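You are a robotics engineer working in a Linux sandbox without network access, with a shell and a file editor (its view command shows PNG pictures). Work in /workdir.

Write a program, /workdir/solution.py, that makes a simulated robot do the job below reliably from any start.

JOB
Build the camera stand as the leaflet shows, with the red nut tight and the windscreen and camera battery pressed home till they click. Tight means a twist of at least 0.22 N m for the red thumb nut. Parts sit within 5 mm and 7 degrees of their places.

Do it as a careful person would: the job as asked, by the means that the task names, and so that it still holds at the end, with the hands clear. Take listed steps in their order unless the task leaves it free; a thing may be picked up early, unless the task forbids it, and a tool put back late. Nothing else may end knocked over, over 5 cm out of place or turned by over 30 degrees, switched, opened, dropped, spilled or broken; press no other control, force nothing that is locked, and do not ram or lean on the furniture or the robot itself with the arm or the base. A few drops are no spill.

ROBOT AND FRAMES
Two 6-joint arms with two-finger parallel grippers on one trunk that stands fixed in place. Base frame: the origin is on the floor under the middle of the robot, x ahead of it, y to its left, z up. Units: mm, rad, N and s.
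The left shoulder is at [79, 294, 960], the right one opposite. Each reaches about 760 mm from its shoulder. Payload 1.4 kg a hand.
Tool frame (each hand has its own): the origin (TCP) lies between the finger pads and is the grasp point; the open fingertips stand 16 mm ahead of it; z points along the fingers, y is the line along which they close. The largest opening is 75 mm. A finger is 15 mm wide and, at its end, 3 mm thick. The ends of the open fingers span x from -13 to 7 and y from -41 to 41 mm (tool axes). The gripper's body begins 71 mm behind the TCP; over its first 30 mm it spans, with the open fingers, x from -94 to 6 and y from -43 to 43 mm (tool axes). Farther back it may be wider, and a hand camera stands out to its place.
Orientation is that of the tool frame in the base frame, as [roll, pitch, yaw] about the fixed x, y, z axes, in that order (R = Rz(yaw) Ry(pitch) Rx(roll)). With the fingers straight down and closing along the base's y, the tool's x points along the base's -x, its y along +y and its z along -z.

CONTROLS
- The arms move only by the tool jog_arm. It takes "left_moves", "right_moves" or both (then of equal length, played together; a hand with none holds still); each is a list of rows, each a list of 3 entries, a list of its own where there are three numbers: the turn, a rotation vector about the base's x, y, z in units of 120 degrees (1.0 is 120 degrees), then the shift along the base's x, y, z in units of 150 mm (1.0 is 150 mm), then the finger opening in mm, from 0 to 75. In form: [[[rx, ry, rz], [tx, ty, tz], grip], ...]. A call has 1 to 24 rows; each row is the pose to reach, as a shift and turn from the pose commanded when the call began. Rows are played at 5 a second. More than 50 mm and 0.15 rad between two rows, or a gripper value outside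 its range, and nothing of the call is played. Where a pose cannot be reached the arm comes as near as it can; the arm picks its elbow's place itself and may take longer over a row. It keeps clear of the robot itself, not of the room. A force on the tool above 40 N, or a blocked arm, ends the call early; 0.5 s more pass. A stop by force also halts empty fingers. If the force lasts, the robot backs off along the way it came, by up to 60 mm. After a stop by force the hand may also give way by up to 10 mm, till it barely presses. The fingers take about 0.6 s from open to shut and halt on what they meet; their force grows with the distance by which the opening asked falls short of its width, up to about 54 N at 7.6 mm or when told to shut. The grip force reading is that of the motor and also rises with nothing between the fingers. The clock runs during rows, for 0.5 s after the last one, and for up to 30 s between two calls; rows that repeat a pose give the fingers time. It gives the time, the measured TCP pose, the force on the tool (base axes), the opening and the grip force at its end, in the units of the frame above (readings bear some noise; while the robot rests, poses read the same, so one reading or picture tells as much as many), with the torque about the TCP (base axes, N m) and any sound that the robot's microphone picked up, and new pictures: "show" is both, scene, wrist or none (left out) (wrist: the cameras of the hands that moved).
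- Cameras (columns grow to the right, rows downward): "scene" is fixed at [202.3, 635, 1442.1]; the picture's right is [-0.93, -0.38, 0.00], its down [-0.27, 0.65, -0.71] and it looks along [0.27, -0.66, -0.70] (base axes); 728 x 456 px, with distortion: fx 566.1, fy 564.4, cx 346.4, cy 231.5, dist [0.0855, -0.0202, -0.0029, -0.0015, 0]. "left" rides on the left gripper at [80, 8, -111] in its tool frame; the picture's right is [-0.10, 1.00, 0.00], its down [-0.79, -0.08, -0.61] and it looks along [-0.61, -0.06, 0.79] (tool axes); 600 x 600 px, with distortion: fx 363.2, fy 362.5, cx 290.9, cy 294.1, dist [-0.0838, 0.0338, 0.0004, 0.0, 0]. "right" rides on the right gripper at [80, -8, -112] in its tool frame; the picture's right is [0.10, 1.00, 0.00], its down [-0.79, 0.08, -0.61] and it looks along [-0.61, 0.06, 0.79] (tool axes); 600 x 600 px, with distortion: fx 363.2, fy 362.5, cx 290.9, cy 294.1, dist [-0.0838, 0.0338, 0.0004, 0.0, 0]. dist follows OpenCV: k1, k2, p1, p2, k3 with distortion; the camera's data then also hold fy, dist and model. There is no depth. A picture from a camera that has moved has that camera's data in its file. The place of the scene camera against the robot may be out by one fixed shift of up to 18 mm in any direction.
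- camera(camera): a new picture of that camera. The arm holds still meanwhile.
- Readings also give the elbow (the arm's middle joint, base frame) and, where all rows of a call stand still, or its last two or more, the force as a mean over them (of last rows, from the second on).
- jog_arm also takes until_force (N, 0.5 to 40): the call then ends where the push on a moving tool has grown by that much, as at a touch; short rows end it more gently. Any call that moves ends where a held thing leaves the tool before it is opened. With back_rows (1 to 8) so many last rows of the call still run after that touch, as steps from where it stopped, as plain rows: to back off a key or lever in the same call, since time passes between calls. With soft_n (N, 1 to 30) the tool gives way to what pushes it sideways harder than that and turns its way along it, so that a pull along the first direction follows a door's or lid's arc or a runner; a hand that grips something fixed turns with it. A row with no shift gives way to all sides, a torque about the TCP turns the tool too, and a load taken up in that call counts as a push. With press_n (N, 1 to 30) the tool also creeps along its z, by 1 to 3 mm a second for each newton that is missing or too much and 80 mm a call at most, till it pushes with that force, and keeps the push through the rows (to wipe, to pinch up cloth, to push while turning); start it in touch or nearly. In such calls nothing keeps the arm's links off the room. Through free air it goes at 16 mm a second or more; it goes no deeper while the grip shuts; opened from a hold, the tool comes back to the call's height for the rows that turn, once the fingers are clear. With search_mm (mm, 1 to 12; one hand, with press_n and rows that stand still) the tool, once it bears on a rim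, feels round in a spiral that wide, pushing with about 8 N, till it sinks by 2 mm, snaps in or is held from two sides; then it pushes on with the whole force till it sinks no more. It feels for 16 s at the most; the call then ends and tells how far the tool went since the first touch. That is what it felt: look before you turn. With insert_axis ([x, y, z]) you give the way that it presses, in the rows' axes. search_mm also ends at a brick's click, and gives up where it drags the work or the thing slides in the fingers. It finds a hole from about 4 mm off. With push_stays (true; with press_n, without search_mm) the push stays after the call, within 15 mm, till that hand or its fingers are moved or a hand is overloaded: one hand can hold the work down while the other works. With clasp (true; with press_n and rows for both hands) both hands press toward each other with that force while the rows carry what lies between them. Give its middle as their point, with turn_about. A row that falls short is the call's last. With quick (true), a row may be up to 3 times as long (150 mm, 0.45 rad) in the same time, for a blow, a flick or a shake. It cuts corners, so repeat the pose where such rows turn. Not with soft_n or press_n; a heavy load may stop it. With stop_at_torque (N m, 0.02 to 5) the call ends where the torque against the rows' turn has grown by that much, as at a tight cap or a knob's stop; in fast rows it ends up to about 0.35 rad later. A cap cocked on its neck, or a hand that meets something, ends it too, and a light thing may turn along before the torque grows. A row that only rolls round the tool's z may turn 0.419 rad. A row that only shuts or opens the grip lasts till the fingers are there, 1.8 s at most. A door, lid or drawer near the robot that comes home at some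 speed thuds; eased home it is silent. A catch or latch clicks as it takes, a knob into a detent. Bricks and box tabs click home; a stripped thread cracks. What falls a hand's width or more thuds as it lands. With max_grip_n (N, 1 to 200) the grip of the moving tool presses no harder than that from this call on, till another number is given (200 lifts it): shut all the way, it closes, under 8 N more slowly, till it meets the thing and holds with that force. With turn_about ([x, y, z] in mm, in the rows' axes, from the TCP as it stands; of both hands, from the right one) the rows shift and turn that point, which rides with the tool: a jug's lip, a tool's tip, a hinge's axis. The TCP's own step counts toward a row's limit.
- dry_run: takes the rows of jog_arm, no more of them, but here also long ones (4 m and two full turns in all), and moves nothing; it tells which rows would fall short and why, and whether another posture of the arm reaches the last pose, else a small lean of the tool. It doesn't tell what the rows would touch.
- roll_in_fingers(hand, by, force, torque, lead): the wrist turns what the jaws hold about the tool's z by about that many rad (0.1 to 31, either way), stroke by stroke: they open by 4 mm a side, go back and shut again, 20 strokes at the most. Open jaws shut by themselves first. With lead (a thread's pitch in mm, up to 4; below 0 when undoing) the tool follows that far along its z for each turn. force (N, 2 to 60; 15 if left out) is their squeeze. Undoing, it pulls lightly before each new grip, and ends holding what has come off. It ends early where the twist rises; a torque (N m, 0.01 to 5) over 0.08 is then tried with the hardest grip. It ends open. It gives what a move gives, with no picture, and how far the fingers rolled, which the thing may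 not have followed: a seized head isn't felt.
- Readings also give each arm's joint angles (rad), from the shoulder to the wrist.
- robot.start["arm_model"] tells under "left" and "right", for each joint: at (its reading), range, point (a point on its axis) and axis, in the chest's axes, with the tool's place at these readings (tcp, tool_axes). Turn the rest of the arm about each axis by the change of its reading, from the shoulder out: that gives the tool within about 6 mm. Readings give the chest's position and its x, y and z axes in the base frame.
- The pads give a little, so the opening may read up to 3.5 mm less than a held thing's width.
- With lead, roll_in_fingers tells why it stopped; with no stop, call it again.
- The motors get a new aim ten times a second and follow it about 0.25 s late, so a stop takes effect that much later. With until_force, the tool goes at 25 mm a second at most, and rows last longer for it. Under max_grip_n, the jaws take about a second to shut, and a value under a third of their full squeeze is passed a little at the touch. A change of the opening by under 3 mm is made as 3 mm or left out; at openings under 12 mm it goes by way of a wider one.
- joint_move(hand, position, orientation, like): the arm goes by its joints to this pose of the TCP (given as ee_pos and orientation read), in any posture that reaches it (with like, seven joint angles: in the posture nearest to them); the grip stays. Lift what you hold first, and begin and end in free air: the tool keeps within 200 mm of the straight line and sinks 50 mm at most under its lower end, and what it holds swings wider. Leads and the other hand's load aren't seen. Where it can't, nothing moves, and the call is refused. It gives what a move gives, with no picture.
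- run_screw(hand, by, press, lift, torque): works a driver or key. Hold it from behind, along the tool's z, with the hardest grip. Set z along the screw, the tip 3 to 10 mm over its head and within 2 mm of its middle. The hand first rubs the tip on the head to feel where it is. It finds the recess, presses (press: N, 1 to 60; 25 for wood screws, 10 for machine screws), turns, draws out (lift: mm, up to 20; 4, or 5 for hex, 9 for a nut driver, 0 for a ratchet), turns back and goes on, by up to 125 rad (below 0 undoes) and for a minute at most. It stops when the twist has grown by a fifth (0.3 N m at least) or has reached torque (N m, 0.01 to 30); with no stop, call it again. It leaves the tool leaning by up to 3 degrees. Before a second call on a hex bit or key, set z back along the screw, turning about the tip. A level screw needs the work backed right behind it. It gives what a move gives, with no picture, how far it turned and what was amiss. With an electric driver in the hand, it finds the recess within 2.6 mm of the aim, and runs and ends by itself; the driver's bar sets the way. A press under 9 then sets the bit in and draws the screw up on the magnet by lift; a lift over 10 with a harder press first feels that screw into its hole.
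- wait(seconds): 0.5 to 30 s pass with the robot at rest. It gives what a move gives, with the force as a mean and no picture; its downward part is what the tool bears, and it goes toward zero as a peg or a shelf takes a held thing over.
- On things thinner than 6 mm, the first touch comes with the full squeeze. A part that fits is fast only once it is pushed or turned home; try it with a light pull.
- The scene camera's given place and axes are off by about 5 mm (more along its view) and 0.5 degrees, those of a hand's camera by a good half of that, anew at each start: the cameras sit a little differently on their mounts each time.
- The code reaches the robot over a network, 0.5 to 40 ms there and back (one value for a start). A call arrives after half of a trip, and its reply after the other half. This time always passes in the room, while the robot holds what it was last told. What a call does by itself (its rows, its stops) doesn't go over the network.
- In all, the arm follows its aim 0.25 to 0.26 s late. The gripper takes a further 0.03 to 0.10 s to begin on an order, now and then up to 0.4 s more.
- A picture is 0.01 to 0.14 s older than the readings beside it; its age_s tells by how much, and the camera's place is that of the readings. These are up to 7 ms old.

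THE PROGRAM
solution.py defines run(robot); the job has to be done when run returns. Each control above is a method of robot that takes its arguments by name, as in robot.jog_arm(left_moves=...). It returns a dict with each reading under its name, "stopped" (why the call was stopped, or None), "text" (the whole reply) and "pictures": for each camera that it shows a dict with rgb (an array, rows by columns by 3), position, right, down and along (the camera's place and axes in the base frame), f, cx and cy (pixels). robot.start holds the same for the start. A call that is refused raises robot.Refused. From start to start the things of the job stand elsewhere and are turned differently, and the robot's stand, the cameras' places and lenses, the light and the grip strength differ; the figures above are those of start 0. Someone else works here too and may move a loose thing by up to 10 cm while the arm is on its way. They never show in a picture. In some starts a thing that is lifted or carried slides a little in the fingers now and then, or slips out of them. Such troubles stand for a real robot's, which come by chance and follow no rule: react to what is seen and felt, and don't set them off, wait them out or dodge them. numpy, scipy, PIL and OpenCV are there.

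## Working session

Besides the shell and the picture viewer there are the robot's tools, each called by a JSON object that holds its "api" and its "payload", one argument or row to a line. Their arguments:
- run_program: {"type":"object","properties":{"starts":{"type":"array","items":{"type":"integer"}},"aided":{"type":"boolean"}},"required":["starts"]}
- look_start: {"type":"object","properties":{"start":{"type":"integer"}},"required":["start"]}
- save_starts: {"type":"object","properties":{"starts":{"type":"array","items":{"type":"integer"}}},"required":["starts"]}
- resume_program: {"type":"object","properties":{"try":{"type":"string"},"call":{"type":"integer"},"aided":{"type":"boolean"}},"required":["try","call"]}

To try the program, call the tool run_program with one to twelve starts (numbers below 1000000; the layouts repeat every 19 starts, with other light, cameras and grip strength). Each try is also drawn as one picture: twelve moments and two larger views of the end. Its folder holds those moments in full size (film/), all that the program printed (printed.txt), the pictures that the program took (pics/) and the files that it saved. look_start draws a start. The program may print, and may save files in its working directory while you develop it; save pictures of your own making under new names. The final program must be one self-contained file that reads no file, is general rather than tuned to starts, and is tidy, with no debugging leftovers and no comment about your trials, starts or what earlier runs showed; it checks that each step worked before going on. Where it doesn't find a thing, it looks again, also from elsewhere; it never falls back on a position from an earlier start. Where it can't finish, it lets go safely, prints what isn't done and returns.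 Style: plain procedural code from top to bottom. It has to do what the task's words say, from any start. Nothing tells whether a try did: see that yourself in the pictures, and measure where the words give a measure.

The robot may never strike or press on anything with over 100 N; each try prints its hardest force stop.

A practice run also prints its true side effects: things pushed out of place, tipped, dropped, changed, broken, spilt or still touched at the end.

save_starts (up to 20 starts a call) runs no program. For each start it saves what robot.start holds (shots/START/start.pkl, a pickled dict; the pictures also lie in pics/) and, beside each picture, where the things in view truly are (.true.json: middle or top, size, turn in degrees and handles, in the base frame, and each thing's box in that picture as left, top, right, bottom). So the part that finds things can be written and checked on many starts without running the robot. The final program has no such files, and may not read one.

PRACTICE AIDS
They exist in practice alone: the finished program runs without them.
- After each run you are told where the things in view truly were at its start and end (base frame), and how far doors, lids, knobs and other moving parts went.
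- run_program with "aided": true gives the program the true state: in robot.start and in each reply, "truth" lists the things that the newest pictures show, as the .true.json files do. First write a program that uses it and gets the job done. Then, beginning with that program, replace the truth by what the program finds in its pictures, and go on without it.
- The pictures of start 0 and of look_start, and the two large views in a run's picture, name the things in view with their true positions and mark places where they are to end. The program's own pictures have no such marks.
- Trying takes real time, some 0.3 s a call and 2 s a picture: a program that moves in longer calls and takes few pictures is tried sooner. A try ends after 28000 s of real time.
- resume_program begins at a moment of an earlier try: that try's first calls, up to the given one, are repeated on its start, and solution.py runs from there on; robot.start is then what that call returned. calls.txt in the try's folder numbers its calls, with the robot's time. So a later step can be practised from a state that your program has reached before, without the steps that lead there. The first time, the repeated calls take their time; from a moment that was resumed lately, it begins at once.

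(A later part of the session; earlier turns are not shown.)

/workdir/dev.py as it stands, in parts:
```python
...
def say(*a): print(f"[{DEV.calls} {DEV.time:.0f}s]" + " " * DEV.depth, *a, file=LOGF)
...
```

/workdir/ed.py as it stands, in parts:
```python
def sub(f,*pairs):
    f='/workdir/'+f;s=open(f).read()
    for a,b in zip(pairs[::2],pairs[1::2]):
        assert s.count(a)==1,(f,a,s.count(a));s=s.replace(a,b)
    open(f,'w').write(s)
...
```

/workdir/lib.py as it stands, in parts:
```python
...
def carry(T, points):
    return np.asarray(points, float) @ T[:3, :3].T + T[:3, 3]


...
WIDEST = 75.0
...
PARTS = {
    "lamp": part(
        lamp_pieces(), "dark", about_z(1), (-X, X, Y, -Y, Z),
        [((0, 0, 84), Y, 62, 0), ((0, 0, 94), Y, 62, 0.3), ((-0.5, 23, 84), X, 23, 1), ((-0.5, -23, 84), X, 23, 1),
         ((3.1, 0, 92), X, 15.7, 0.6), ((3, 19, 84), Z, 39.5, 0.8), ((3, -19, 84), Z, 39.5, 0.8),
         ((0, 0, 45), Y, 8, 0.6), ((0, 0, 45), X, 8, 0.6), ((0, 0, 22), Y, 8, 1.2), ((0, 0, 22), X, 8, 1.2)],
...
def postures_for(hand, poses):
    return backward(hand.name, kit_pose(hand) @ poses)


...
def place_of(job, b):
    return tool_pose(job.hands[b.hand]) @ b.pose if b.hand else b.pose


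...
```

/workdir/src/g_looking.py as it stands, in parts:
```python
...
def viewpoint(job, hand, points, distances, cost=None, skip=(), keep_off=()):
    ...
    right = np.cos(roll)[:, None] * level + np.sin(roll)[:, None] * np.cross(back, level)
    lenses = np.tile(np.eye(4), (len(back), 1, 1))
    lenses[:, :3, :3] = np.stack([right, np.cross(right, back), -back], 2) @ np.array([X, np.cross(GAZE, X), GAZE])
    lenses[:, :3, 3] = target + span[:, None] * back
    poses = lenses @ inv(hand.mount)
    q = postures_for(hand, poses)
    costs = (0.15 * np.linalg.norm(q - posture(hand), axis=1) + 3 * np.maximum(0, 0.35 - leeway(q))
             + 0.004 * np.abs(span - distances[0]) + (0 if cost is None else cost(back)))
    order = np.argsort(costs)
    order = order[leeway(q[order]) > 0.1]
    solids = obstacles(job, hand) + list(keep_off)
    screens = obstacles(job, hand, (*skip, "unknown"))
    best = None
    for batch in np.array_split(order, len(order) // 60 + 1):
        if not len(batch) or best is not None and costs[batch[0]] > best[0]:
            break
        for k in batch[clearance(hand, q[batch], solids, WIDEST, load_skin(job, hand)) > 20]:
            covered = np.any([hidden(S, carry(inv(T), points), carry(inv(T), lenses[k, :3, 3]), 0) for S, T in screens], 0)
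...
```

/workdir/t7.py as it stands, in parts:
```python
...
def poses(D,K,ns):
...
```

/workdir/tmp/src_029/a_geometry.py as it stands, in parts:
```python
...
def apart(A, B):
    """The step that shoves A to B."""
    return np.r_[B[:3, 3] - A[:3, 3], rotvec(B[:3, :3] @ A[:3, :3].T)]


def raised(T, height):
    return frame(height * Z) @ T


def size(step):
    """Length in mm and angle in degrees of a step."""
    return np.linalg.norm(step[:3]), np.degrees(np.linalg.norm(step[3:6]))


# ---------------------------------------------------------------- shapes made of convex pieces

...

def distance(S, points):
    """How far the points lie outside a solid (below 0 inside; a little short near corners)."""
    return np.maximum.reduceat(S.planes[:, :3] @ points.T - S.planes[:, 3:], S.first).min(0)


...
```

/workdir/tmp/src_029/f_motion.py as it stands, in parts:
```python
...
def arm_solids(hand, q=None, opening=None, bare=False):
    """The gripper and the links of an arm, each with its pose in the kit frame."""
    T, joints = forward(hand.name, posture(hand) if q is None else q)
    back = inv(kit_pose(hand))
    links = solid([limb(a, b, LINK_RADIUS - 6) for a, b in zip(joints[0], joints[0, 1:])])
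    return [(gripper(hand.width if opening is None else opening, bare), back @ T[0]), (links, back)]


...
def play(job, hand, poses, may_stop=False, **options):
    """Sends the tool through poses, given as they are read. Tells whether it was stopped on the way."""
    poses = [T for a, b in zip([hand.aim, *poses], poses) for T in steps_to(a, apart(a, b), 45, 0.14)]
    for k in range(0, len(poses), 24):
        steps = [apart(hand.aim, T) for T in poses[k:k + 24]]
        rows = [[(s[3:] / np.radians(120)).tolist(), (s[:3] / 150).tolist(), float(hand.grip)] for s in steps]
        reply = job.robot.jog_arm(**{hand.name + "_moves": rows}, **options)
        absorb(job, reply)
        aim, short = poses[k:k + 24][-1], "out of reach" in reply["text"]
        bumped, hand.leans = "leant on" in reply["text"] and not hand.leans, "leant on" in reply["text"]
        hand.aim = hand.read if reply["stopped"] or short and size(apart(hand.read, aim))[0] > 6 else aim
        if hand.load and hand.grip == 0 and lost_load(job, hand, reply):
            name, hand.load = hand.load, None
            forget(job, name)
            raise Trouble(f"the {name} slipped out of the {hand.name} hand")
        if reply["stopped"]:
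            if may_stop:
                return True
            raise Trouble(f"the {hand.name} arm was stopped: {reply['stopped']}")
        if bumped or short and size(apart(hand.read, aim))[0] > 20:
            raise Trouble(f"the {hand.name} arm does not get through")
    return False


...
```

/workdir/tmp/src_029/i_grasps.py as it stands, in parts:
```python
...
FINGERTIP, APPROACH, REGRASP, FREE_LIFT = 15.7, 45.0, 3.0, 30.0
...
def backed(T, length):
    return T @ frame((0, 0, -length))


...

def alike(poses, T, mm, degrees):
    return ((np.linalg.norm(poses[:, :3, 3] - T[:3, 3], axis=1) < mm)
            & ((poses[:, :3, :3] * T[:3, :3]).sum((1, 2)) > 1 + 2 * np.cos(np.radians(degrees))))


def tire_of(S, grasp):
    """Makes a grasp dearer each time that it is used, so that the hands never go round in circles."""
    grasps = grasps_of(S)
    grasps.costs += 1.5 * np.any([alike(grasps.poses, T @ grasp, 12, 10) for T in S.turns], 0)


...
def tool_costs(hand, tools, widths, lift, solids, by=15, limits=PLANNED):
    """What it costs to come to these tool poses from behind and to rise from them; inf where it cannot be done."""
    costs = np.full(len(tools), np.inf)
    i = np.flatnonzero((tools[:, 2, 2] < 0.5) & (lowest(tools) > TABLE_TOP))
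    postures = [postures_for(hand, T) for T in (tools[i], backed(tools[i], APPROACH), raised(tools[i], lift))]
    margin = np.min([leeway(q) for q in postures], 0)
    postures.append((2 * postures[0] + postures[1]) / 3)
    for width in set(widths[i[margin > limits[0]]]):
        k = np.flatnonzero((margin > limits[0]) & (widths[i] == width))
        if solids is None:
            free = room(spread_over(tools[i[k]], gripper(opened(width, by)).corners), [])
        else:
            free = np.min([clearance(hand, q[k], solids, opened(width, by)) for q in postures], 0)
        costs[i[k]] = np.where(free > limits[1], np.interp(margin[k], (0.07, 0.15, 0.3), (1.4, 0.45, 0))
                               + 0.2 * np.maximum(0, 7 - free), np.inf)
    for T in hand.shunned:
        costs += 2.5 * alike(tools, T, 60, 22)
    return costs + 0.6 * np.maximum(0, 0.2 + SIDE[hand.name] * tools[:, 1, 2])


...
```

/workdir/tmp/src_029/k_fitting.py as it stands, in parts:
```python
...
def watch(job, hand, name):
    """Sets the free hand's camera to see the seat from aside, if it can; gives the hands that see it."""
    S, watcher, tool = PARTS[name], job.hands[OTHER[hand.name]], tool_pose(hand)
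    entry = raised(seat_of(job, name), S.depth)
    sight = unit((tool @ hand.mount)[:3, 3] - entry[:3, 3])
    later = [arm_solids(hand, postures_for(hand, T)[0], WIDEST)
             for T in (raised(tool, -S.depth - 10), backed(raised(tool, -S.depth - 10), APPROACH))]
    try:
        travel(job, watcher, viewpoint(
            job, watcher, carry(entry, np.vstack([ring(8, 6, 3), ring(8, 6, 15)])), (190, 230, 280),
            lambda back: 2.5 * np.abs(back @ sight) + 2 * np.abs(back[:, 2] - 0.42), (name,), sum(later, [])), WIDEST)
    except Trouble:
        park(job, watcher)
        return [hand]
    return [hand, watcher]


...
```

```bash
cd /workdir; python - <<'E'
from ed import *
sub('src/f_motion.py','''        if bumped or short and size(apart(hand.read, aim))[0] > 20:
''','''        if bumped or short and size(apart(hand.read, aim))[0] > (6 if "other arm" in reply["text"] else 20):
''')
sub('src/a_geometry.py','''def distance(S, points):''','''def grown(S, by):
    S = copy(S)
    S.planes = S.planes + [0, 0, 0, by]
    S.corners = np.vstack([S.corners + by * way for way in (X, Y, Z, -X, -Y, -Z)])
    return S


def distance(S, points):''')
sub('src/g_looking.py','''    order = np.argsort(costs)
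''','''    for T in hand.shunned:
        costs += 2.5 * alike(poses, T, 80, 25)
    order = np.argsort(costs)
''')
sub('src/k_fitting.py','''    later = [arm_solids(hand, postures_for(hand, T)[0], WIDEST)
             for T in (raised(tool, -S.depth - 10), backed(raised(tool, -S.depth - 10), APPROACH))]
''','''    keep_off = [(grown(part_of_arm, 22), pose)
                for T in (tool, raised(tool, -S.depth - 20), backed(raised(tool, -S.depth - 20), APPROACH))
                for part_of_arm, pose in arm_solids(hand, postures_for(hand, T)[0], WIDEST)]
''','(name,), sum(later, [])), WIDEST)','(name,), keep_off), WIDEST)')
s=open('src/i_grasps.py').read()
a=s[s.index('def alike('):s.index('def tire_of')]
open('src/i_grasps.py','w').write(s.replace(a,''))
sub('src/a_geometry.py','''# ---------------------------------------------------------------- shapes made''',a+'''# ---------------------------------------------------------------- shapes made''')
E
python mk.py > /dev/null; sed -n 1,40p runs/029_start36/log.txt | cut -c1-200; grep -n -B6 -A8 "not where" runs/029_start36/log.txt runs/029_start32/log.txt runs/029_start26/log.txt | cut -d- -f3- | cut -c1-220
```

```text
[17 34s]   adopt post [105.7 175.3  94.3] up [ 0. -0.  1.] 0.90 -0.11 772 [414]
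[17 34s]   adopt microphone [ 119.9 -269.7   44.1] up [ 0. -0.  1.] 0.94 0.85 159 [114]
[17 34s]   adopt diffuser [  29.7 -254.9   25.7] up [-0. -0.  1.] 0.86 0.17 216 [119]
[17 34s]   adopt nut [-146.   151.3   11.2] up [ 0. -0.  1.] 0.83 0.57 466 [469, 382, 367]
[17 34s]   adopt arm [ 50.  235.2  10.9] up [ 0. -0.  1.] 0.83 0.67 1699 [2057, 1791]
[17 34s]   adopt windscreen [  11.1 -172.4   15.4] up [-1.  0. -0.] 0.94 0.81 610 [901, 901]
[17 34s]   adopt battery [ 118.2 -337.8    0.6] up [-1.  0. -0.] 1.00 0.92 109 [168, 127]
[17 34s]   adopt lamp [ 130.8 -180.4   12.3] up [ 1.  0. -0.] 0.88 0.97 928 [1813]
[17 34s] hunt camera
[19 69s]   look_at v001 right [ 130. -100.   50.] kit 0.86
[23 101s]   look_at v002 left [130. 130.  50.] kit 0.83
[27 131s]   look_at v003 right [-110.    0.   50.] kit 0.88
[27 131s]   adopt camera [-161.    98.8   30.2] up [ 0.  -1.  -0.3] 0.55 0.33 1667 [497]
[30 166s]   look_at v004 left [-160.2   94.9   27.4] kit 0.81
[30 166s]   adopt camera [-158.8   92.9   29. ] up [ 0. -0.  1.] 0.88 0.90 1930 [1728, 1269, 1074]
[30 166s] survey 0.85 0.90 0.86 0.86 0.89 0.80 0.84 missing []
[30 166s] STATE lamp 30
[30 166s] make_sure lamp [1813] [] calls 0 changed False
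[31 181s] take lamp right w39.5 slant[0. 0. 0.]0 p[ 147.4 -149.2   22.8] tilt31 az-3 grasp [ 9.7 15.2 84. ] [-0.9  0.5  0. ]
[33 185s] o012 r kit0.85 (0.4 0.1 -0.3|0.1 -0.3 0.1) lamp 0.89/266 (-0.1 -0.0 0.1|-0.1 0.0 -0.1)
[39 193s] o013 r kit0.81 (-1.0 1.0 -1.4|0.1 0.1 0.1) lamp 0.91/296 (0.0 0.1 -0.0|-0.1 0.0 -0.1)
[39 193s] hand_over p[-100.1   89.9  164.6] tilt76 az81
[41 199s] o014 r kit0.81 (1.0 -2.6 -1.9|-0.4 0.2 -0.2) lamp 0.93/295 (-0.0 0.0 0.1|0.0 -0.0 -0.0)
[41 199s] take lamp left w62.0 slant[0. 0. 0.]0 p[-121.5  104.2  170.6] tilt69 az-78 grasp [-11.    0.   90.3] [ 0.9  0.  -0.5]
[43 204s] o015 l kit0.83 (-0.0 2.3 1.7|-0.2 0.2 0.4) lamp 0.91/478 (0.0 -0.0 0.0|-0.2 -0.1 -0.1)
[50 216s] o016 l kit0.86 (0.6 0.8 -0.1|-0.1 0.1 0.2) lamp 0.85/441 (0.1 0.0 -0.1|-0.0 -0.1 -0.1)
[50 216s] put_in lamp p[48.9 76.1 97. ] tilt60 az-0
[54 226s] o018 l kit0.87 (0.9 -1.1 -0.2|-0.0 -0.0 -0.2) r kit0.74 (1.4 -2.5 0.6|0.2 -0.0 -0.1) lamp 0.89/698 (0.1 0.0 -0.1|-0.0 -0.1 -0.1)
[54 226s] misfit 31.3 (2.1 0.4 -13.4|-0.4 -1.4 0.4) F [-0.5  0.7  1.4]
[57 234s] home_in 3 (-0.0 -0.4 0.2|0.1 -0.0 -0.3)
[59 234s] o020 l kit0.88 (0.1 -1.2 0.4|-0.1 -0.1 -0.1) r kit0.75 (1.0 -1.7 0.3|-0.0 -0.0 -0.1) lamp 0.86/771 (0.0 0.0 -0.1|0.0 0.1 0.0)
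[59 234s] misfit 31.3 (-0.4 0.3 -0.2|0.1 -0.0 -0.1) F [-3.4  3.4  2.4]
[61 238s]   lean 2 tip [68.7 76.4 29.9] F [-6.2  2.  11.5]
[62 240s]   lean 4 tip [68.8 75.8 30.7] F [-0.3 -2.1  4.3]
[63 242s]   lean 4 tip [65.5 74.5 26.3] F [ 3.4 -1.4 -1. ]
[64 244s]   lean 4 tip [65.1 74.6 23.8] F [1.3 0.3 2.6]
[65 245s]   lean 4 tip [65.4 74.7 21. ] F [ 2.1 -0.8  3. ]
[66 246s]   lean 6 tip [65.1 74.7 19.1] F [1.2 0.2 4.8]
[67 248s]   lean 6 tip [64.3 74.4 16.3] F [-0.6  2.1  5.1]
[68 250s]   lean 8 tip [64.2 74.8 14.5] F [-0.9  1.2  8.1]
[575 1229s] misfit 0 (-0.3 0.0 -0.2|0.4 0.3 0.2) F [0.1 0.2 1.8]
[575 1229s] let_go F [0.1 0.2 1.8] slack (2.0 0.3 0.8|0.1 -0.4 -0.2)
[579 1233s] o172 r kit0.86 (0.2 -0.3 -0.7|-0.1 0.0 -0.1) l kit0.87 (0.3 0.2 0.2|0.0 0.0 0.0) arm 0.89/605 (-0.4 0.1 0.2|-0.0 -0.1 0.0) camera 0.91/583 (-0.1 -0.2 -0.0|-0.1 0.1 -0.0)
[579 1233s] DONE camera offset 0.3 mm 0.3 deg
[579 1233s] STATE battery 579
[583 1245s]   look_at v173 right [ 120.6 -334.     1.4] kit 0.94
runs/029_start36/log.txt:466:[583 1245s] TROUBLE mount:2323 mount:2173 bring_home:2073 pick_up:1760 make_sure:2315 make_sure:1752 Trouble('the battery is not where it was')
[583 1245s] STATE battery1 583
[585 1246s] hunt battery
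[588 1254s]   look_at v174 right [ 118.2 -337.8    0.6] kit 0.88
[588 1254s]   adopt battery [  41.5 -345.2    1. ] up [-1. -0.  0.] 1.00 0.96 90 [151, 84]
[590 1258s]   look_at v175 right [  43.9 -341.5    1.8] kit 0.89
[590 1258s]   adopt battery [  41.4 -345.     0.9] up [-1. -0.  0.] 0.97 0.90 250 [319]
[590 1258s] make_sure battery [319] [-1.0, 1.0] calls 0 changed False
[590 1258s] take battery right w25.0 slant[0. 0. 0.]0 p[  51.8 -345.    17.7] tilt1 az-77 grasp [16.7  0.  27. ] [-1.  0. -0.]

[116 234s] misfit 0 (-0.4 0.1 0.7|0.4 -0.1 0.0) F [-4.9 -1.4  7.2]
[116 234s] let_go F [-4.9 -1.4  7.2] slack (0.1 -0.7 -1.8|-0.2 -0.1 0.0)
[120 238s] o042 r kit0.85 (0.0 -1.8 -1.1|0.0 0.1 -0.1) l kit0.88 (-0.0 0.2 -0.1|-0.0 0.0 -0.0) microphone 0.87/216 (0.1 0.0 0.0|0.1 -0.1 -0.0)
[120 238s] DONE microphone offset 2.5 mm 0.1 deg
[120 238s] STATE windscreen 120
[123 247s]   look_at v043 right [ -26.5 -130.8   15.1] kit 0.76
runs/029_start32/log.txt:77:[123 247s] TROUBLE mount:2323 mount:2173 bring_home:2073 pick_up:1760 make_sure:2315 make_sure:1752 Trouble('the windscreen is not where it was')
[123 247s] STATE windscreen1 123
[125 249s] hunt windscreen
[127 254s]   look_at v044 right [ -30.1 -140.9   15.1] kit 0.88
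[127 254s]   adopt windscreen [  -8.8 -212.8   15. ] up [-1. -0. -0.] 0.97 0.87 112 [214, 214]
[129 258s]   look_at v045 right [  -9.8 -223.4   15. ] kit 0.77
[129 258s]   adopt windscreen [  -8.7 -212.7   15.3] up [-1.  0.  0.] 0.91 0.82 255 [383, 383]
[131 260s]   look_at v046 right [  -7.8 -202.    15.5] kit 0.74
[131 260s] make_sure windscreen [0, 0] [-0.9, 0.9] calls 2 changed True

[200 394s] o069 l kit0.87 (0.2 0.6 -0.2|0.0 0.0 0.1) r kit0.78 (-0.4 0.0 -0.1|0.0 -0.0 -0.0) post 0.90/512 (0.0 0.0 -0.0|0.0 -0.0 0.1)
[200 394s] DONE post offset 0.7 mm 0.4 deg
[200 394s] STATE arm 200
[200 394s] make_sure arm [2630, 2156] [1.0, -1.0] calls 0 changed False
[201 400s] take arm left w32.0 slant[0. 0. 0.]0 p[ -9.2 169.4  18.7] tilt45 az-33 grasp [-24.   0.  18.] [ 0.7  0.  -0.7]
[203 405s] o070 l kit0.83 (-0.7 -1.1 -0.3|-0.2 0.2 -0.1) arm 0.18/525 (0.9 -0.1 -0.5|-1.4 1.2 -0.6)
runs/029_start26/log.txt:129:[203 405s] TROUBLE mount:2323 mount:2173 bring_home:2073 pick_up:1764 take:1698 Trouble('the arm is not where it was')
[203 405s] STATE arm1 203
[205 407s] hunt arm
[208 414s]   look_at v071 left [-26.7 180.9  11. ] kit 0.89
[208 414s]   adopt arm [ 38.8 165.7  11.1] up [0. 0. 1.] 0.91 0.68 473 [595, 546]
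[210 419s]   look_at v072 left [ 28.3 166.8   8.4] kit 0.88
[210 419s]   adopt arm [ 38.4 165.9  10.9] up [0. 0. 1.] 0.89 0.71 1026 [1215, 1050]
[210 419s] make_sure arm [1215, 1050] [1.0, -1.0] calls 0 changed False
[210 419s] take arm left w52.0 slant[0. 0. 0.]0 p[  6.3 186.9  21.5] tilt15 az-32 grasp [-83.3   0.   21.3] [ 0.3  0.  -1. ]
```

```bash
cd /workdir; grep -l "slipped\|thud" runs/*/log.txt; grep -h "slipped\|thud" runs/02[5-9]*/log.txt | cut -c1-250; cat mk.py
```

```text
runs/018_start5/log.txt
runs/028_start29/log.txt
[337 778s] TROUBLE mount:2283 mount:2133 bring_home:2037 put_in:1909 travel:933 play:2205 play:811 Trouble('the camera slipped out of the right hand')
"""python mk.py [stop=NAME] [from=RUN:NAME] [add=file]  -> solution.py (practice build) and lib.py"""
import sys,glob,base64,pickle
o=dict(a.split('=') for a in sys.argv[1:])
src=''.join(open(f).read() for f in sorted(glob.glob('src/*.py')));open('lib.py','w').write(src)
if 'final' in o: open('solution.py','w').write(src);sys.exit()
s=src+open('dev.py').read()
if 'stop' in o: s+=f'STOP_AFTER={o["stop"]!r}\n'
if 'from' in o:
    run,name=o['from'].split(':');f=glob.glob(f'runs/{run}*/state_{name}.pkl')[0];d=open(f,'rb').read()
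    s+=f'STATE={base64.b64encode(d)!r}\nFROM={name!r}\n';print('resume',f.split('/')[1],'call',pickle.loads(d)['calls'])
if 'add' in o: s+=open(o['add']).read()
open('solution.py','w').write(s);compile(s,'solution.py','exec')
```

```bash
cd /workdir; grep -B12 -A30 "slipped" runs/028_start29/log.txt | cut -c1-220
```

```text
[322 752s]   twist 0.38 w 31.9
[323 753s]   twist 0.48 w 31.9
[324 754s]   twist 0.55 w 31.9
[328 758s] o098 l kit0.86 (0.5 1.0 -0.1|0.1 -0.0 0.2) nut 0.86/113 (0.1 0.1 0.2|0.4 0.0 2.6) post 0.00/0 (0.0 0.0 0.0|0.0 0.0 0.0) arm 0.87/434 (-0.4 -0.5 0.0|0.0 0.0 -0.1)
[328 758s] DONE nut offset 2.8 mm 1.9 deg
[328 758s] STATE camera 328
[328 758s] make_sure camera [1493, 1247, 1235, 1089] [1.0, -1.0] calls 0 changed False
[329 764s] take camera right w40.0 slant0 p[-146.5   16.3   43.9] tilt60 az59 grasp [-6.7  0.  43.8] [ 0.9  0.  -0.5]
[331 769s] o099 r kit0.67 (0.9 -0.4 -0.3|0.0 0.2 -0.2) camera 0.97/267 (0.2 0.4 -0.6|-1.7 1.0 -0.1)
[336 776s] o100 r kit0.74 (0.8 -0.3 -0.8|-0.0 0.1 -0.1) camera 0.81/224 (0.1 0.0 -0.0|-0.0 0.3 -0.0)
[336 776s] put_in camera p[-24.7   2.6 204.7] tilt61 az-2
[337 778s]    > jog_arm right {} F [0.5, 1.0, -0.5] T [-0.02, -0.01, 0.02] w 0.0 40.0 | ['stopped in row 4 (right hand): the held thing left the tool; the commanded pose is now the measured one']
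[337 778s] TROUBLE mount:2283 mount:2133 bring_home:2037 put_in:1909 travel:933 play:2205 play:811 Trouble('the camera slipped out of the right hand')
[337 778s] STATE camera1 337
[341 783s] hunt camera
[344 792s]   look_at v101 left [-133.8   32.7   50. ] kit 0.93
[344 792s]   adopt camera [-152.1   16.1   22.2] up [ 0.1 -1.   0.1] 0.60 0.80 400 [268, 252, 252]
[346 798s]   look_at v102 left [-149.8   12.1   21.2] kit 0.85
[346 798s]   adopt camera [-170.8    1.6   18.5] up [ 1.  -0.1 -0. ] 0.92 0.96 606 [655, 655, 626]
[349 809s]   look_at v103 right [-173.9   -2.1   18. ] kit 0.92
[352 816s]   look_at v104 right [-173.9   -2.1   18. ] kit 0.83
[354 819s]   look_at v105 right [-173.9   -2.1   18. ] kit 0.95
[354 819s] make_sure camera [655, 655, 626, 472] [1.0, -1.0] calls 8 changed False
[354 819s] take camera right w40.0 slant0 p[-175.9  -10.4   19.9] tilt48 az61 grasp [ 1.9  0.  41.9] [-0.7  0.  -0.7]
[357 830s] o106 r kit0.77 (0.1 0.1 -0.2|0.0 0.0 0.0) camera 0.87/289 (0.1 0.2 -0.1|0.0 0.0 -0.0)
[362 836s] o107 r kit0.74 (-0.2 -0.1 -0.7|-0.0 0.1 0.1) camera 0.81/230 (-0.0 0.1 0.0|-0.2 0.0 -0.1)
[362 836s] set_down [-84.9 174.5  20. ]
[364 844s] o108 r kit0.72 (0.7 0.2 0.9|0.3 0.1 -0.1) camera 0.82/253 (0.1 0.0 -0.1|-0.2 0.2 0.0)
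[366 847s] let_go F [0.  0.5 1.5] slack (1.2 1.9 0.1|1.0 -0.4 -0.1)
[368 850s] make_sure camera [] [1.0, -1.0] calls 0 changed False
[368 850s] take camera right w40.0 slant0 p[-121.2  153.5   21.9] tilt45 az30 grasp [ 1.9  0.  41.9] [-0.7  0.  -0.7]
[370 852s] o109 r kit0.76 (0.6 -0.3 -0.3|0.0 0.1 -0.0) camera 0.84/262 (-0.0 -0.0 -0.0|0.0 0.0 -0.0)
[376 860s] o110 r kit0.75 (-0.4 0.0 -0.5|0.0 0.1 0.0) camera 0.84/231 (-0.0 0.0 0.0|-0.1 0.0 -0.1)
[376 860s] set_down [-84.9 174.5  20. ]
[378 866s] o111 r kit0.75 (0.5 -0.0 0.9|0.1 -0.0 -0.0) camera 0.83/231 (-0.0 0.0 0.0|-0.1 0.0 -0.1)
[380 869s] let_go F [ -7.  -12.4  15.9] slack (-2.3 -0.6 -9.3|0.3 0.6 -0.1)
[382 873s] make_sure camera [] [1.0, -1.0] calls 0 changed False
[382 873s] take camera right w40.0 slant0 p[-121.2  153.5   21.9] tilt45 az30 grasp [ 1.9  0.  41.9] [-0.7  0.  -0.7]
[384 875s] o112 r kit0.73 (-0.9 0.6 0.0|0.0 0.1 0.1) camera 0.83/262 (0.1 0.1 -0.1|0.0 0.0 0.0)
[389 882s] o113 r kit0.75 (-0.8 0.1 -0.6|-0.0 0.1 0.1) camera 0.89/228 (-0.0 0.0 0.0|-0.1 -0.0 -0.1)
[389 882s] set_down [-84.9 174.5  20. ]
[391 888s] o114 r kit0.77 (-0.6 0.5 0.0|0.0 0.0 0.1) camera 0.86/230 (-0.0 0.0 0.0|-0.1 0.0 -0.0)
[393 892s] let_go F [-0.5  0.3  1.5] slack (1.0 0.1 -1.6|0.4 -0.4 -0.3)
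```

```bash
cd /workdir; cat > drop.py <<'E'

# practice test of the recovery: the fingers are opened on purpose while some parts are carried
_play2 = play
DROP = SimpleNamespace(names=None, rng=None)
def play(job, hand, poses, *a, **k):
    if DROP.names is None:
        DROP.rng = np.random.default_rng(int(abs(job.robot.start["left_ee_pos"][0] * 1000 + job.robot.start["right_ee_pos"][1] * 77 + job.robot.start["pictures"]["left"]["rgb"].sum()) % 1e9))
        DROP.names = set(DROP.rng.choice(list(PARTS), 3, replace=False, p=np.array([1, 2, 2, 1, 2, 1, 1, 1, 1]) / 12)); say("TEST DROPS", DROP.names)
    if hand.load in DROP.names and len(poses) > 7 and sys._getframe(1).f_code.co_name == "travel":
        DROP.names.discard(hand.load); n = int(DROP.rng.integers(1, max(2, len(poses) * 2 // 3)))
        _play2(job, hand, poses[:n], *a, **k)
        name = hand.load; say("TEST DROP", name, carry(place_of(job, job.things[name]), PARTS[name].middle))
        hand.grip = min(75, hand.width + 30); _play2(job, hand, [poses[n - 1]] * 4); hand.grip = 0
        return _play2(job, hand, [poses[n - 1]] * 4, *a, **k) or _play2(job, hand, poses[n:], *a, **k)
    return _play2(job, hand, poses, *a, **k)
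E
python mk.py add=drop.py; cat lg
```

```text
#!/bin/bash
# lg RUN [pattern] : short log
for d in /workdir/runs/$1*/; do echo "== $(basename $d)"; grep -E "${2:-TROUBLE|DONE|END|hunt|hand_over|set_down|put_aside|shake|press_home|Error|heard}" $d/log.txt | cut -c1-${W:-170}; done
```

{"api": "run_program", "payload": {
  "starts": [100,101,102,103,104,105,106,107]
}}

```text
start 100: the program ran to its end; ended at 271 s after 135 calls; force stops 0; side effects: none; picture: runs/030_start100/film.png
truly, at the start (base frame, mm): silver post middle [603.0, 125.0, 839.0], turned -90.0 degrees; blue camera arm middle [553.0, 254.0, 755.0], turned 141.0 degrees; black camera middle [441.0, -211.0, 775.0], turned -26.0 degrees; small lamp middle [603.0, -230.0, 797.0], turned -90.0 degrees; white diffuser middle [528.0, -305.0, 770.0], turned -90.0 degrees; silver microphone middle [618.0, -320.0, 789.0], turned -90.0 degrees; red thumb nut middle [373.0, -107.0, 756.0], turned -105.0 degrees; yellow camera battery middle [464.0, -341.0, 751.0], turned 153.0 degrees; orange windscreen middle [354.0, -227.0, 759.0], turned -57.0 degrees; stand plate middle [498.0, -50.0, 767.0], turned -90.0 degrees; grey kit board middle [508.0, -50.0, 755.0], turned -90.0 degrees
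truly, at the end (base frame, mm): silver post middle [603.0, 125.0, 839.0], turned -90.0 degrees; blue camera arm middle [553.0, 254.0, 755.0], turned 141.0 degrees; black camera middle [442.0, -211.0, 775.0], turned -26.0 degrees; small lamp middle [559.0, 26.0, 805.0], turned -90.0 degrees; white diffuser middle [547.0, -189.0, 746.0], turned -90.0 degrees; silver microphone middle [618.0, -320.0, 789.0], turned -90.0 degrees; red thumb nut middle [373.0, -107.0, 756.0], turned -105.0 degrees; yellow camera battery middle [464.0, -341.0, 751.0], turned 153.0 degrees; orange windscreen middle [354.0, -227.0, 759.0], turned -57.0 degrees
[28] the lamp slipped out of the right hand
[94] the diffuser slipped out of the right hand
[102] no grasp leads the diffuser to its place
[108] no grasp leads the diffuser to its place
[114] no grasp leads the diffuser to its place
[120] no grasp leads the diffuser to its place
[126] no grasp leads the diffuser to its place
[132] no grasp leads the diffuser to its place
[132] giving up on the diffuser
Not done: diffuser, microphone, windscreen, post, arm, nut, camera, battery

start 101: the program ran to its end; ended at 314 s after 126 calls; force stops 0; side effects: none; picture: runs/030_start101/film.png
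truly, at the start (base frame, mm): silver post middle [553.0, 275.0, 839.0], turned -90.0 degrees; blue camera arm middle [408.0, 429.0, 754.0], turned -172.0 degrees; black camera middle [291.0, 38.0, 774.0], turned -161.0 degrees; small lamp middle [594.0, 152.0, 757.0], turned -13.0 degrees; white diffuser middle [478.0, -155.0, 770.0], turned -90.0 degrees; silver microphone middle [568.0, -170.0, 789.0], turned -90.0 degrees; red thumb nut middle [300.0, 191.0, 756.0], turned -31.0 degrees; yellow camera battery middle [369.0, -220.0, 749.0], turned 46.0 degrees; orange windscreen middle [299.0, 104.0, 759.0], turned 86.0 degrees; stand plate middle [448.0, 100.0, 767.0], turned -90.0 degrees; grey kit board middle [458.0, 100.0, 755.0], turned -90.0 degrees; stand leaflet middle [738.0, 100.0, 873.0], turned -90.0 degrees
truly, at the end (base frame, mm): silver post middle [553.0, 275.0, 839.0], turned -90.0 degrees; blue camera arm middle [408.0, 429.0, 754.0], turned -172.0 degrees; small lamp middle [509.0, 176.0, 805.0], turned -91.0 degrees; white diffuser middle [546.0, -39.0, 760.0], turned -113.0 degrees; silver microphone middle [568.0, -170.0, 789.0], turned -90.0 degrees; red thumb nut middle [300.0, 191.0, 756.0], turned -31.0 degrees; yellow camera battery middle [369.0, -220.0, 749.0], turned 46.0 degrees; orange windscreen middle [299.0, 104.0, 759.0], turned 86.0 degrees
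[68] the diffuser slipped out of the left hand
[78] no grasp leads the diffuser to its place
[95] the right hand did not get hold of the diffuser
[104] no grasp leads the diffuser to its place
[110] no grasp leads the diffuser to its place
[116] no grasp leads the diffuser to its place
[123] no grasp leads the diffuser to its place
[123] giving up on the diffuser
Not done: diffuser, microphone, windscreen, post, arm, nut, camera, battery

start 102: the program ran to its end; ended at 736 s after 255 calls; force stops 0; side effects: none; picture: runs/030_start102/film.png
truly, at the start (base frame, mm): silver post middle [553.0, 275.0, 839.0], turned -90.0 degrees; blue camera arm middle [421.0, 281.0, 755.0], turned -123.0 degrees; black camera middle [318.0, 63.0, 774.0], turned -115.0 degrees; small lamp middle [581.0, -29.0, 757.0], turned 49.0 degrees; white diffuser middle [478.0, -155.0, 770.0], turned -90.0 degrees; silver microphone middle [568.0, -170.0, 789.0], turned -90.0 degrees; red thumb nut middle [289.0, 131.0, 756.0], turned -81.0 degrees; yellow camera battery middle [420.0, -141.0, 751.0], turned 24.0 degrees; orange windscreen middle [323.0, -2.0, 759.0], turned 106.0 degrees; stand plate middle [448.0, 100.0, 767.0], turned -90.0 degrees; grey kit board middle [458.0, 100.0, 755.0], turned -90.0 degrees; stand leaflet middle [745.0, 88.0, 873.0], turned -90.0 degrees
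truly, at the end (base frame, mm): silver post middle [553.0, 275.0, 839.0], turned -90.0 degrees; blue camera arm middle [421.0, 281.0, 755.0], turned -123.0 degrees; black camera middle [318.0, 63.0, 774.0], turned -115.0 degrees; small lamp middle [509.0, 177.0, 805.0], turned -89.0 degrees; white diffuser middle [503.0, 177.0, 845.0], turned -88.0 degrees; silver microphone middle [541.0, -50.0, 789.0], turned -81.0 degrees; red thumb nut middle [289.0, 131.0, 756.0], turned -81.0 degrees; yellow camera battery middle [420.0, -141.0, 751.0], turned 24.0 degrees; orange windscreen middle [323.0, -2.0, 759.0], turned 106.0 degrees; stand plate middle [448.0, 101.0, 767.0], turned -90.0 degrees
[70] the diffuser slipped out of the left hand
[136] the microphone slipped out of the right hand
[160] no grasp leads the microphone to its place
[171] the microphone is not where it was
[199] the right hand did not get hold of the microphone
[217] the left hand did not get hold of the microphone
[240] no grasp leads the microphone to its place
[252] the microphone is not where it was
[252] giving up on the microphone
Not done: microphone, windscreen, post, arm, nut, camera, battery

start 103: the program ran to its end; ended at 335 s after 141 calls; force stops 0; side effects: none; picture: runs/030_start103/film.png
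truly, at the start (base frame, mm): silver post middle [603.0, 325.0, 839.0], turned -90.0 degrees; blue camera arm middle [598.0, 417.0, 755.0], turned 115.0 degrees; black camera middle [459.0, -27.0, 774.0], turned -115.0 degrees; small lamp middle [694.0, 71.0, 773.0], turned -180.0 degrees; white diffuser middle [528.0, -105.0, 770.0], turned -90.0 degrees; silver microphone middle [618.0, -120.0, 789.0], turned -90.0 degrees; red thumb nut middle [370.0, -3.0, 756.0], turned 158.0 degrees; yellow camera battery middle [379.0, -154.0, 751.0], turned 95.0 degrees; orange windscreen middle [350.0, 61.0, 759.0], turned -171.0 degrees; stand plate middle [498.0, 150.0, 767.0], turned -90.0 degrees; grey kit board middle [508.0, 150.0, 755.0], turned -90.0 degrees
truly, at the end (base frame, mm): silver post middle [603.0, 325.0, 839.0], turned -90.0 degrees; blue camera arm middle [598.0, 416.0, 755.0], turned 115.0 degrees; black camera middle [459.0, -27.0, 774.0], turned -115.0 degrees; small lamp middle [559.0, 226.0, 805.0], turned -93.0 degrees; white diffuser middle [585.0, -3.0, 764.0], turned -110.0 degrees; silver microphone middle [618.0, -120.0, 789.0], turned -90.0 degrees; yellow camera battery middle [379.0, -154.0, 751.0], turned 95.0 degrees; stand plate middle [498.0, 150.0, 767.0], turned -90.0 degrees; grey kit board middle [508.0, 150.0, 755.0], turned -90.0 degrees
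[81] the diffuser slipped out of the left hand
[95] the diffuser is not where it was
[101] no grasp leads the diffuser to its place
[112] no grasp leads the diffuser to its place
[118] no grasp leads the diffuser to its place
[125] no grasp leads the diffuser to its place
[138] no grasp leads the diffuser to its place
[138] giving up on the diffuser
Not done: diffuser, microphone, windscreen, post, arm, nut, camera, battery

start 104: the program ran to its end; ended at 1146 s after 501 calls; force stops 0; side effects: none; picture: runs/030_start104/film.png
truly, at the start (base frame, mm): silver post middle [553.0, 325.0, 839.0], turned -90.0 degrees; blue camera arm middle [458.0, 424.0, 755.0], turned -87.0 degrees; black camera middle [308.0, -7.0, 774.0], turned -172.0 degrees; small lamp middle [591.0, 236.0, 757.0], turned 168.0 degrees; white diffuser middle [478.0, -105.0, 770.0], turned -90.0 degrees; red thumb nut middle [278.0, 290.0, 751.0], turned -15.0 degrees; yellow camera battery middle [616.0, -120.0, 751.0], turned -18.0 degrees; orange windscreen middle [410.0, 292.0, 759.0], turned 68.0 degrees; stand plate middle [448.0, 150.0, 767.0], turned -90.0 degrees; grey kit board middle [458.0, 150.0, 755.0], turned -90.0 degrees
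truly, at the end (base frame, mm): silver post middle [553.0, 325.0, 839.0], turned -90.0 degrees; blue camera arm middle [458.0, 424.0, 755.0], turned -87.0 degrees; black camera middle [308.0, -7.0, 774.0], turned -172.0 degrees; small lamp middle [510.0, 226.0, 805.0], turned -90.0 degrees; white diffuser middle [503.0, 226.0, 845.0], turned -90.0 degrees; silver microphone middle [555.0, 91.0, 771.0], turned 117.0 degrees; red thumb nut middle [278.0, 290.0, 751.0], turned -15.0 degrees; yellow camera battery middle [616.0, -120.0, 751.0], turned -18.0 degrees; orange windscreen middle [327.0, 127.0, 759.0], turned -91.0 degrees; stand plate middle [448.0, 150.0, 767.0], turned -90.0 degrees; grey kit board middle [458.0, 150.0, 755.0], turned -90.0 degrees
[38] the left hand did not get hold of the lamp
[130] the microphone slipped out of the right hand
[140] the microphone is not where it was
[152] the microphone is not where it was
[164] the microphone is not where it was
[265] the windscreen does not sit in its place
[309] the windscreen does not sit in its place
[352] the windscreen does not sit in its place
[392] the windscreen does not sit in its place
[432] the windscreen does not sit in its place
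[475] the windscreen does not sit in its place
[492] the left arm does not get through
[492] giving up on the windscreen
Not done: windscreen, post, arm, nut, camera, battery

start 105: the program ran to its end; ended at 1194 s after 520 calls; force stops 0; side effects: none; picture: runs/030_start105/film.png
truly, at the start (base frame, mm): silver post middle [603.0, 175.0, 839.0], turned -90.0 degrees; blue camera arm middle [545.0, 308.0, 755.0], turned 39.0 degrees; black camera middle [355.0, 22.0, 774.0], turned -31.0 degrees; small lamp middle [629.0, -94.0, 757.0], turned -28.0 degrees; white diffuser middle [528.0, -255.0, 770.0], turned -90.0 degrees; silver microphone middle [618.0, -270.0, 789.0], turned -90.0 degrees; red thumb nut middle [455.0, 154.0, 756.0], turned -32.0 degrees; yellow camera battery middle [557.0, -272.0, 751.0], turned -179.0 degrees; orange windscreen middle [343.0, -166.0, 759.0], turned 153.0 degrees; stand plate middle [498.0, 0.0, 767.0], turned -90.0 degrees; grey kit board middle [508.0, 0.0, 755.0], turned -90.0 degrees
truly, at the end (base frame, mm): silver post middle [559.0, 0.0, 847.0], turned -90.0 degrees; blue camera arm middle [513.0, 0.0, 923.0], turned -90.0 degrees; black camera middle [477.0, 0.0, 933.0], turned -90.0 degrees; silver microphone middle [560.0, -76.0, 797.0], turned -90.0 degrees; red thumb nut middle [557.0, 0.0, 939.0], turned -4.0 degrees; yellow camera battery middle [477.0, 0.0, 960.0], turned -91.0 degrees; orange windscreen middle [560.0, -76.0, 836.0], turned -168.0 degrees
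[102] the diffuser does not sit in its place
[150] the windscreen slipped out of the right hand
[261] the arm slipped out of the left hand
[321] the nut slipped out of the left hand
[485] no free way for the right arm
The camera stand is built.

start 106: the program ran to its end; ended at 768 s after 234 calls; force stops 0; side effects: none; picture: runs/030_start106/film.png
truly, at the start (base frame, mm): silver post middle [553.0, 225.0, 839.0], turned -90.0 degrees; blue camera arm middle [560.0, 320.0, 755.0], turned 32.0 degrees; black camera middle [358.0, -115.0, 776.0], turned -90.0 degrees; small lamp middle [596.0, -117.0, 757.0], turned 179.0 degrees; white diffuser middle [478.0, -205.0, 770.0], turned -90.0 degrees; silver microphone middle [568.0, -220.0, 789.0], turned -90.0 degrees; red thumb nut middle [497.0, 200.0, 756.0], turned 76.0 degrees; yellow camera battery middle [429.0, -294.0, 746.0], turned -158.0 degrees; orange windscreen middle [276.0, 48.0, 757.0], turned -135.0 degrees; stand plate middle [448.0, 50.0, 767.0], turned -90.0 degrees; grey kit board middle [458.0, 50.0, 755.0], turned -90.0 degrees
truly, at the end (base frame, mm): silver post middle [553.0, 225.0, 839.0], turned -90.0 degrees; blue camera arm middle [560.0, 320.0, 755.0], turned 32.0 degrees; black camera middle [358.0, -115.0, 776.0], turned -90.0 degrees; small lamp middle [509.0, 126.0, 805.0], turned -92.0 degrees; white diffuser middle [503.0, 126.0, 845.0], turned -92.0 degrees; silver microphone middle [561.0, -182.0, 789.0], turned -82.0 degrees; red thumb nut middle [497.0, 200.0, 756.0], turned 75.0 degrees; yellow camera battery middle [429.0, -294.0, 746.0], turned -158.0 degrees; orange windscreen middle [276.0, 48.0, 757.0], turned -135.0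 degrees
[102] the microphone slipped out of the right hand
[129] the microphone is not to be found
[155] the microphone is not to be found
[179] the microphone is not where it was
[188] the microphone is not where it was
[195] no grasp leads the microphone to its place
[231] no grasp leads the microphone to its place
[231] giving up on the microphone
Not done: microphone, windscreen, post, arm, nut, camera, battery

start 107: the program ran to its end; ended at 496 s after 174 calls; force stops 0; side effects: none; picture: runs/030_start107/film.png
truly, at the start (base frame, mm): silver post middle [503.0, 225.0, 839.0], turned -90.0 degrees; blue camera arm middle [398.0, 335.0, 755.0], turned 9.0 degrees; black camera middle [246.0, -10.0, 774.0], turned -141.0 degrees; small lamp middle [508.0, -55.0, 776.0], turned -30.0 degrees; white diffuser middle [428.0, -205.0, 770.0], turned -90.0 degrees; silver microphone middle [518.0, -220.0, 789.0], turned -90.0 degrees; red thumb nut middle [279.0, 202.0, 756.0], turned 75.0 degrees; yellow camera battery middle [263.0, -133.0, 751.0], turned -70.0 degrees; orange windscreen middle [226.0, -71.0, 757.0], turned -137.0 degrees; stand plate middle [398.0, 50.0, 767.0], turned -90.0 degrees; grey kit board middle [408.0, 50.0, 755.0], turned -90.0 degrees; stand leaflet middle [698.0, 11.0, 873.0], turned -88.0 degrees
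truly, at the end (base frame, mm): silver post middle [503.0, 225.0, 839.0], turned -90.0 degrees; blue camera arm middle [398.0, 335.0, 755.0], turned 9.0 degrees; black camera middle [246.0, -10.0, 774.0], turned -141.0 degrees; small lamp middle [459.0, 126.0, 805.0], turned -90.0 degrees; white diffuser middle [452.0, 127.0, 845.0], turned -90.0 degrees; silver microphone middle [488.0, -83.0, 789.0], turned -59.0 degrees; red thumb nut middle [279.0, 202.0, 756.0], turned 75.0 degrees; yellow camera battery middle [263.0, -133.0, 751.0], turned -70.0 degrees; orange windscreen middle [226.0, -71.0, 757.0], turned -137.0 degrees
[95] the microphone slipped out of the right hand
[121] the microphone is not where it was
[133] no grasp leads the microphone to its place
[139] no grasp leads the microphone to its place
[149] the microphone is not where it was
[161] the microphone is not where it was
[171] no grasp leads the microphone to its place
[171] giving up on the microphone
Not done: microphone, windscreen, post, arm, nut, camera, battery
```

```bash
cd /workdir; for s in 100 101 103; do echo == $s; sed -n '/TEST DROP diffuser/,$p' runs/030_start$s/log.txt | grep -v STATE | cut -c1-190 | head -24; done
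```

```text
== 100
[92 194s] TEST DROP diffuser [  74.8 -139.7  104.7]
[94 200s] TROUBLE mount:2333 mount:2183 bring_home:2087 put_in:1958 travel:943 play:2371 play:2255 play:821 Trouble('the diffuser slipped out of the right hand')
[98 205s] hunt diffuser
[100 210s]   look_at v027 right [  74.2 -140.2   50. ] kit 0.89
[100 210s]   adopt diffuser [  48.8 -139.5    2.8] up [-1. -0. -0.] 1.00 0.26 183 [149, 72, 71]
[102 215s]   look_at v028 right [  44.3 -141.4    3.2] kit 0.88
[102 215s]   adopt diffuser [  48.8 -139.6    2.3] up [-1. -0. -0.] 0.81 0.52 372 [248]
[102 215s] make_sure diffuser [248] [] calls 0 changed False
[102 215s] TROUBLE mount:2333 mount:2183 bring_home:2083 pick_up:1770 choose_pick:1632 Trouble('no grasp leads the diffuser to its place')
[104 217s] hunt diffuser
[106 220s]   look_at v029 right [  48.8 -139.6    2.3] kit 0.86
[106 220s]   adopt diffuser [  48.7 -139.4    2.7] up [-1. -0. -0.] 1.00 0.04 183 [130]
[108 225s]   look_at v030 right [  44.1 -141.3    3. ] kit 0.84
[108 225s]   adopt diffuser [  48.8 -139.4    2.2] up [-1. -0. -0.] 0.83 0.34 384 [236]
[108 225s] make_sure diffuser [236] [] calls 0 changed False
[108 225s] TROUBLE mount:2333 mount:2183 bring_home:2083 pick_up:1770 choose_pick:1632 Trouble('no grasp leads the diffuser to its place')
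[110 227s] hunt diffuser
[112 231s]   look_at v031 right [  48.8 -139.4    2.2] kit 0.79
[112 231s]   adopt diffuser [  48.9 -139.5    2.9] up [-1.  0. -0.] 0.99 0.03 183 [128]
[114 236s]   look_at v032 right [  44.4 -141.4    3.2] kit 0.87
[114 236s]   adopt diffuser [  48.9 -139.6    2.1] up [-1.  0. -0.] 0.83 0.36 367 [231]
[114 236s] make_sure diffuser [231] [] calls 0 changed False
[114 236s] TROUBLE mount:2333 mount:2183 bring_home:2083 pick_up:1770 choose_pick:1632 Trouble('no grasp leads the diffuser to its place')
[116 238s] hunt diffuser
== 101
[66 164s] TEST DROP diffuser [  79.3 -145.2  115.4]
[68 170s] TROUBLE mount:2333 mount:2183 bring_home:2087 put_in:1958 travel:943 play:2371 play:2255 play:821 Trouble('the diffuser slipped out of the left hand')
[72 175s] hunt diffuser
[76 186s]   look_at v019 right [  79.7 -146.    50. ] kit 0.80
[76 186s]   adopt diffuser [  99.  -145.8    5.2] up [-1.   0.  -0.1] 0.95 0.55 175 [152, 125]
[78 192s]   look_at v020 right [  99.6 -150.7    5.7] kit 0.77
[78 192s]   adopt diffuser [  95.2 -145.6   14.9] up [-0.9 -0.4  0.1] 0.87 0.59 411 [278, 177]
[78 192s] make_sure diffuser [278, 177] [] calls 0 changed False
[78 192s] TROUBLE mount:2333 mount:2183 bring_home:2083 pick_up:1770 choose_pick:1632 Trouble('no grasp leads the diffuser to its place')
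[80 196s] hunt diffuser
[82 200s]   look_at v021 right [  95.2 -145.6   14.9] kit 0.80
[82 200s]   adopt diffuser [  94.3 -145.5   15. ] up [-0.9 -0.4  0.1] 0.85 0.60 172 [131, 42]
[84 205s]   look_at v022 right [  89.4 -145.7   15.1] kit 0.90
[84 205s]   adopt diffuser [  96.3 -145.1    3.1] up [-1. -0.  0.] 0.65 0.49 299 [157, 149]
[86 215s]   look_at v023 right [  97.  -150.     3.1] kit 0.80
[89 223s]   look_at v024 right [  99.8 -145.8   12. ] kit 0.82
[89 223s] make_sure diffuser [157, 149] [] calls 5 changed True
[89 223s] take diffuser right w55.0 slant[0. 0. 0.]-3 p[  87.5 -141.6   20.5] tilt43 az-31 grasp [-11.    0.   19.1] [0.9 0.  0.5]
[91 239s] o025 r kit0.86 (-0.0 -0.1 -0.3|-0.2 -0.0 0.1) diffuser 0.66/178 (-2.4 1.1 0.7|-0.1 1.5 -1.3)
[95 249s] TROUBLE mount:2333 mount:2183 bring_home:2083 pick_up:1773 take:1721 Trouble('the right hand did not get hold of the diffuser')
[99 254s] hunt diffuser
[102 262s]   look_at v026 right [  97.  -145.7   20.2] kit 0.86
[102 262s]   adopt diffuser [ 103.3 -138.9    4.6] up [-1.   0.  -0.1] 0.95 0.24 186 [137, 127, 114]
[104 266s]   look_at v027 right [ 103.6 -143.8    5.1] kit 0.83
== 103
[79 200s] TEST DROP diffuser [  70.4 -154.2  103.3]
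[81 208s] TROUBLE mount:2333 mount:2183 bring_home:2087 put_in:1958 travel:943 play:2371 play:2255 play:821 Trouble('the diffuser slipped out of the left hand')
[85 213s] hunt diffuser
[89 224s]   look_at v024 right [  70.  -154.1   50. ] kit 0.77
[89 224s]   adopt diffuser [  91.5 -152.7    9.5] up [-1.  -0.  -0.3] 0.91 0.77 172 [150, 140, 138]
[91 228s]   look_at v025 right [  92.2 -157.4   11. ] kit 0.79
[91 228s]   adopt diffuser [  88.8 -156.1    9.6] up [-1.   0.1 -0.2] 0.62 0.86 307 [179, 178, 168]
[93 236s]   look_at v026 right [  93.7 -155.7   10.4] kit 0.76
[95 239s]   look_at v027 right [  92.7 -159.4    5.4] kit 0.83
[95 239s] TROUBLE mount:2333 mount:2183 bring_home:2083 pick_up:1769 make_sure:2325 make_sure:1761 Trouble('the diffuser is not where it was')
[97 240s] hunt diffuser
[99 243s]   look_at v028 right [  91.9 -154.6    5.4] kit 0.73
[99 243s]   adopt diffuser [  91.8 -154.7    4.6] up [-1.  -0.1  0. ] 0.79 0.07 128 [69, 42]
[101 247s]   look_at v029 right [  92.4 -159.6    4.7] kit 0.79
[101 247s]   adopt diffuser [  91.1 -154.6    5.8] up [-1.  -0.1  0. ] 0.70 0.42 192 [124]
[101 247s] make_sure diffuser [124] [] calls 0 changed False
[101 247s] TROUBLE mount:2333 mount:2183 bring_home:2083 pick_up:1770 choose_pick:1632 Trouble('no grasp leads the diffuser to its place')
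[103 250s] hunt diffuser
[105 253s]   look_at v030 right [  91.1 -154.6    5.8] kit 0.76
[105 253s]   adopt diffuser [  90.6 -154.9    5.3] up [-1.  -0.1  0. ] 0.63 0.18 95 [47, 47]
[107 258s]   look_at v031 right [  91.2 -159.8    5.5] kit 0.84
[107 258s]   adopt diffuser [  91.7 -154.     4.6] up [-1.  -0.1  0. ] 0.70 0.49 232 [144, 134, 127]
[109 266s]   look_at v032 right [  92.5 -158.9    4.8] kit 0.75
[112 275s]   look_at v033 right [  84.  -153.7   16.6] kit 0.85
```

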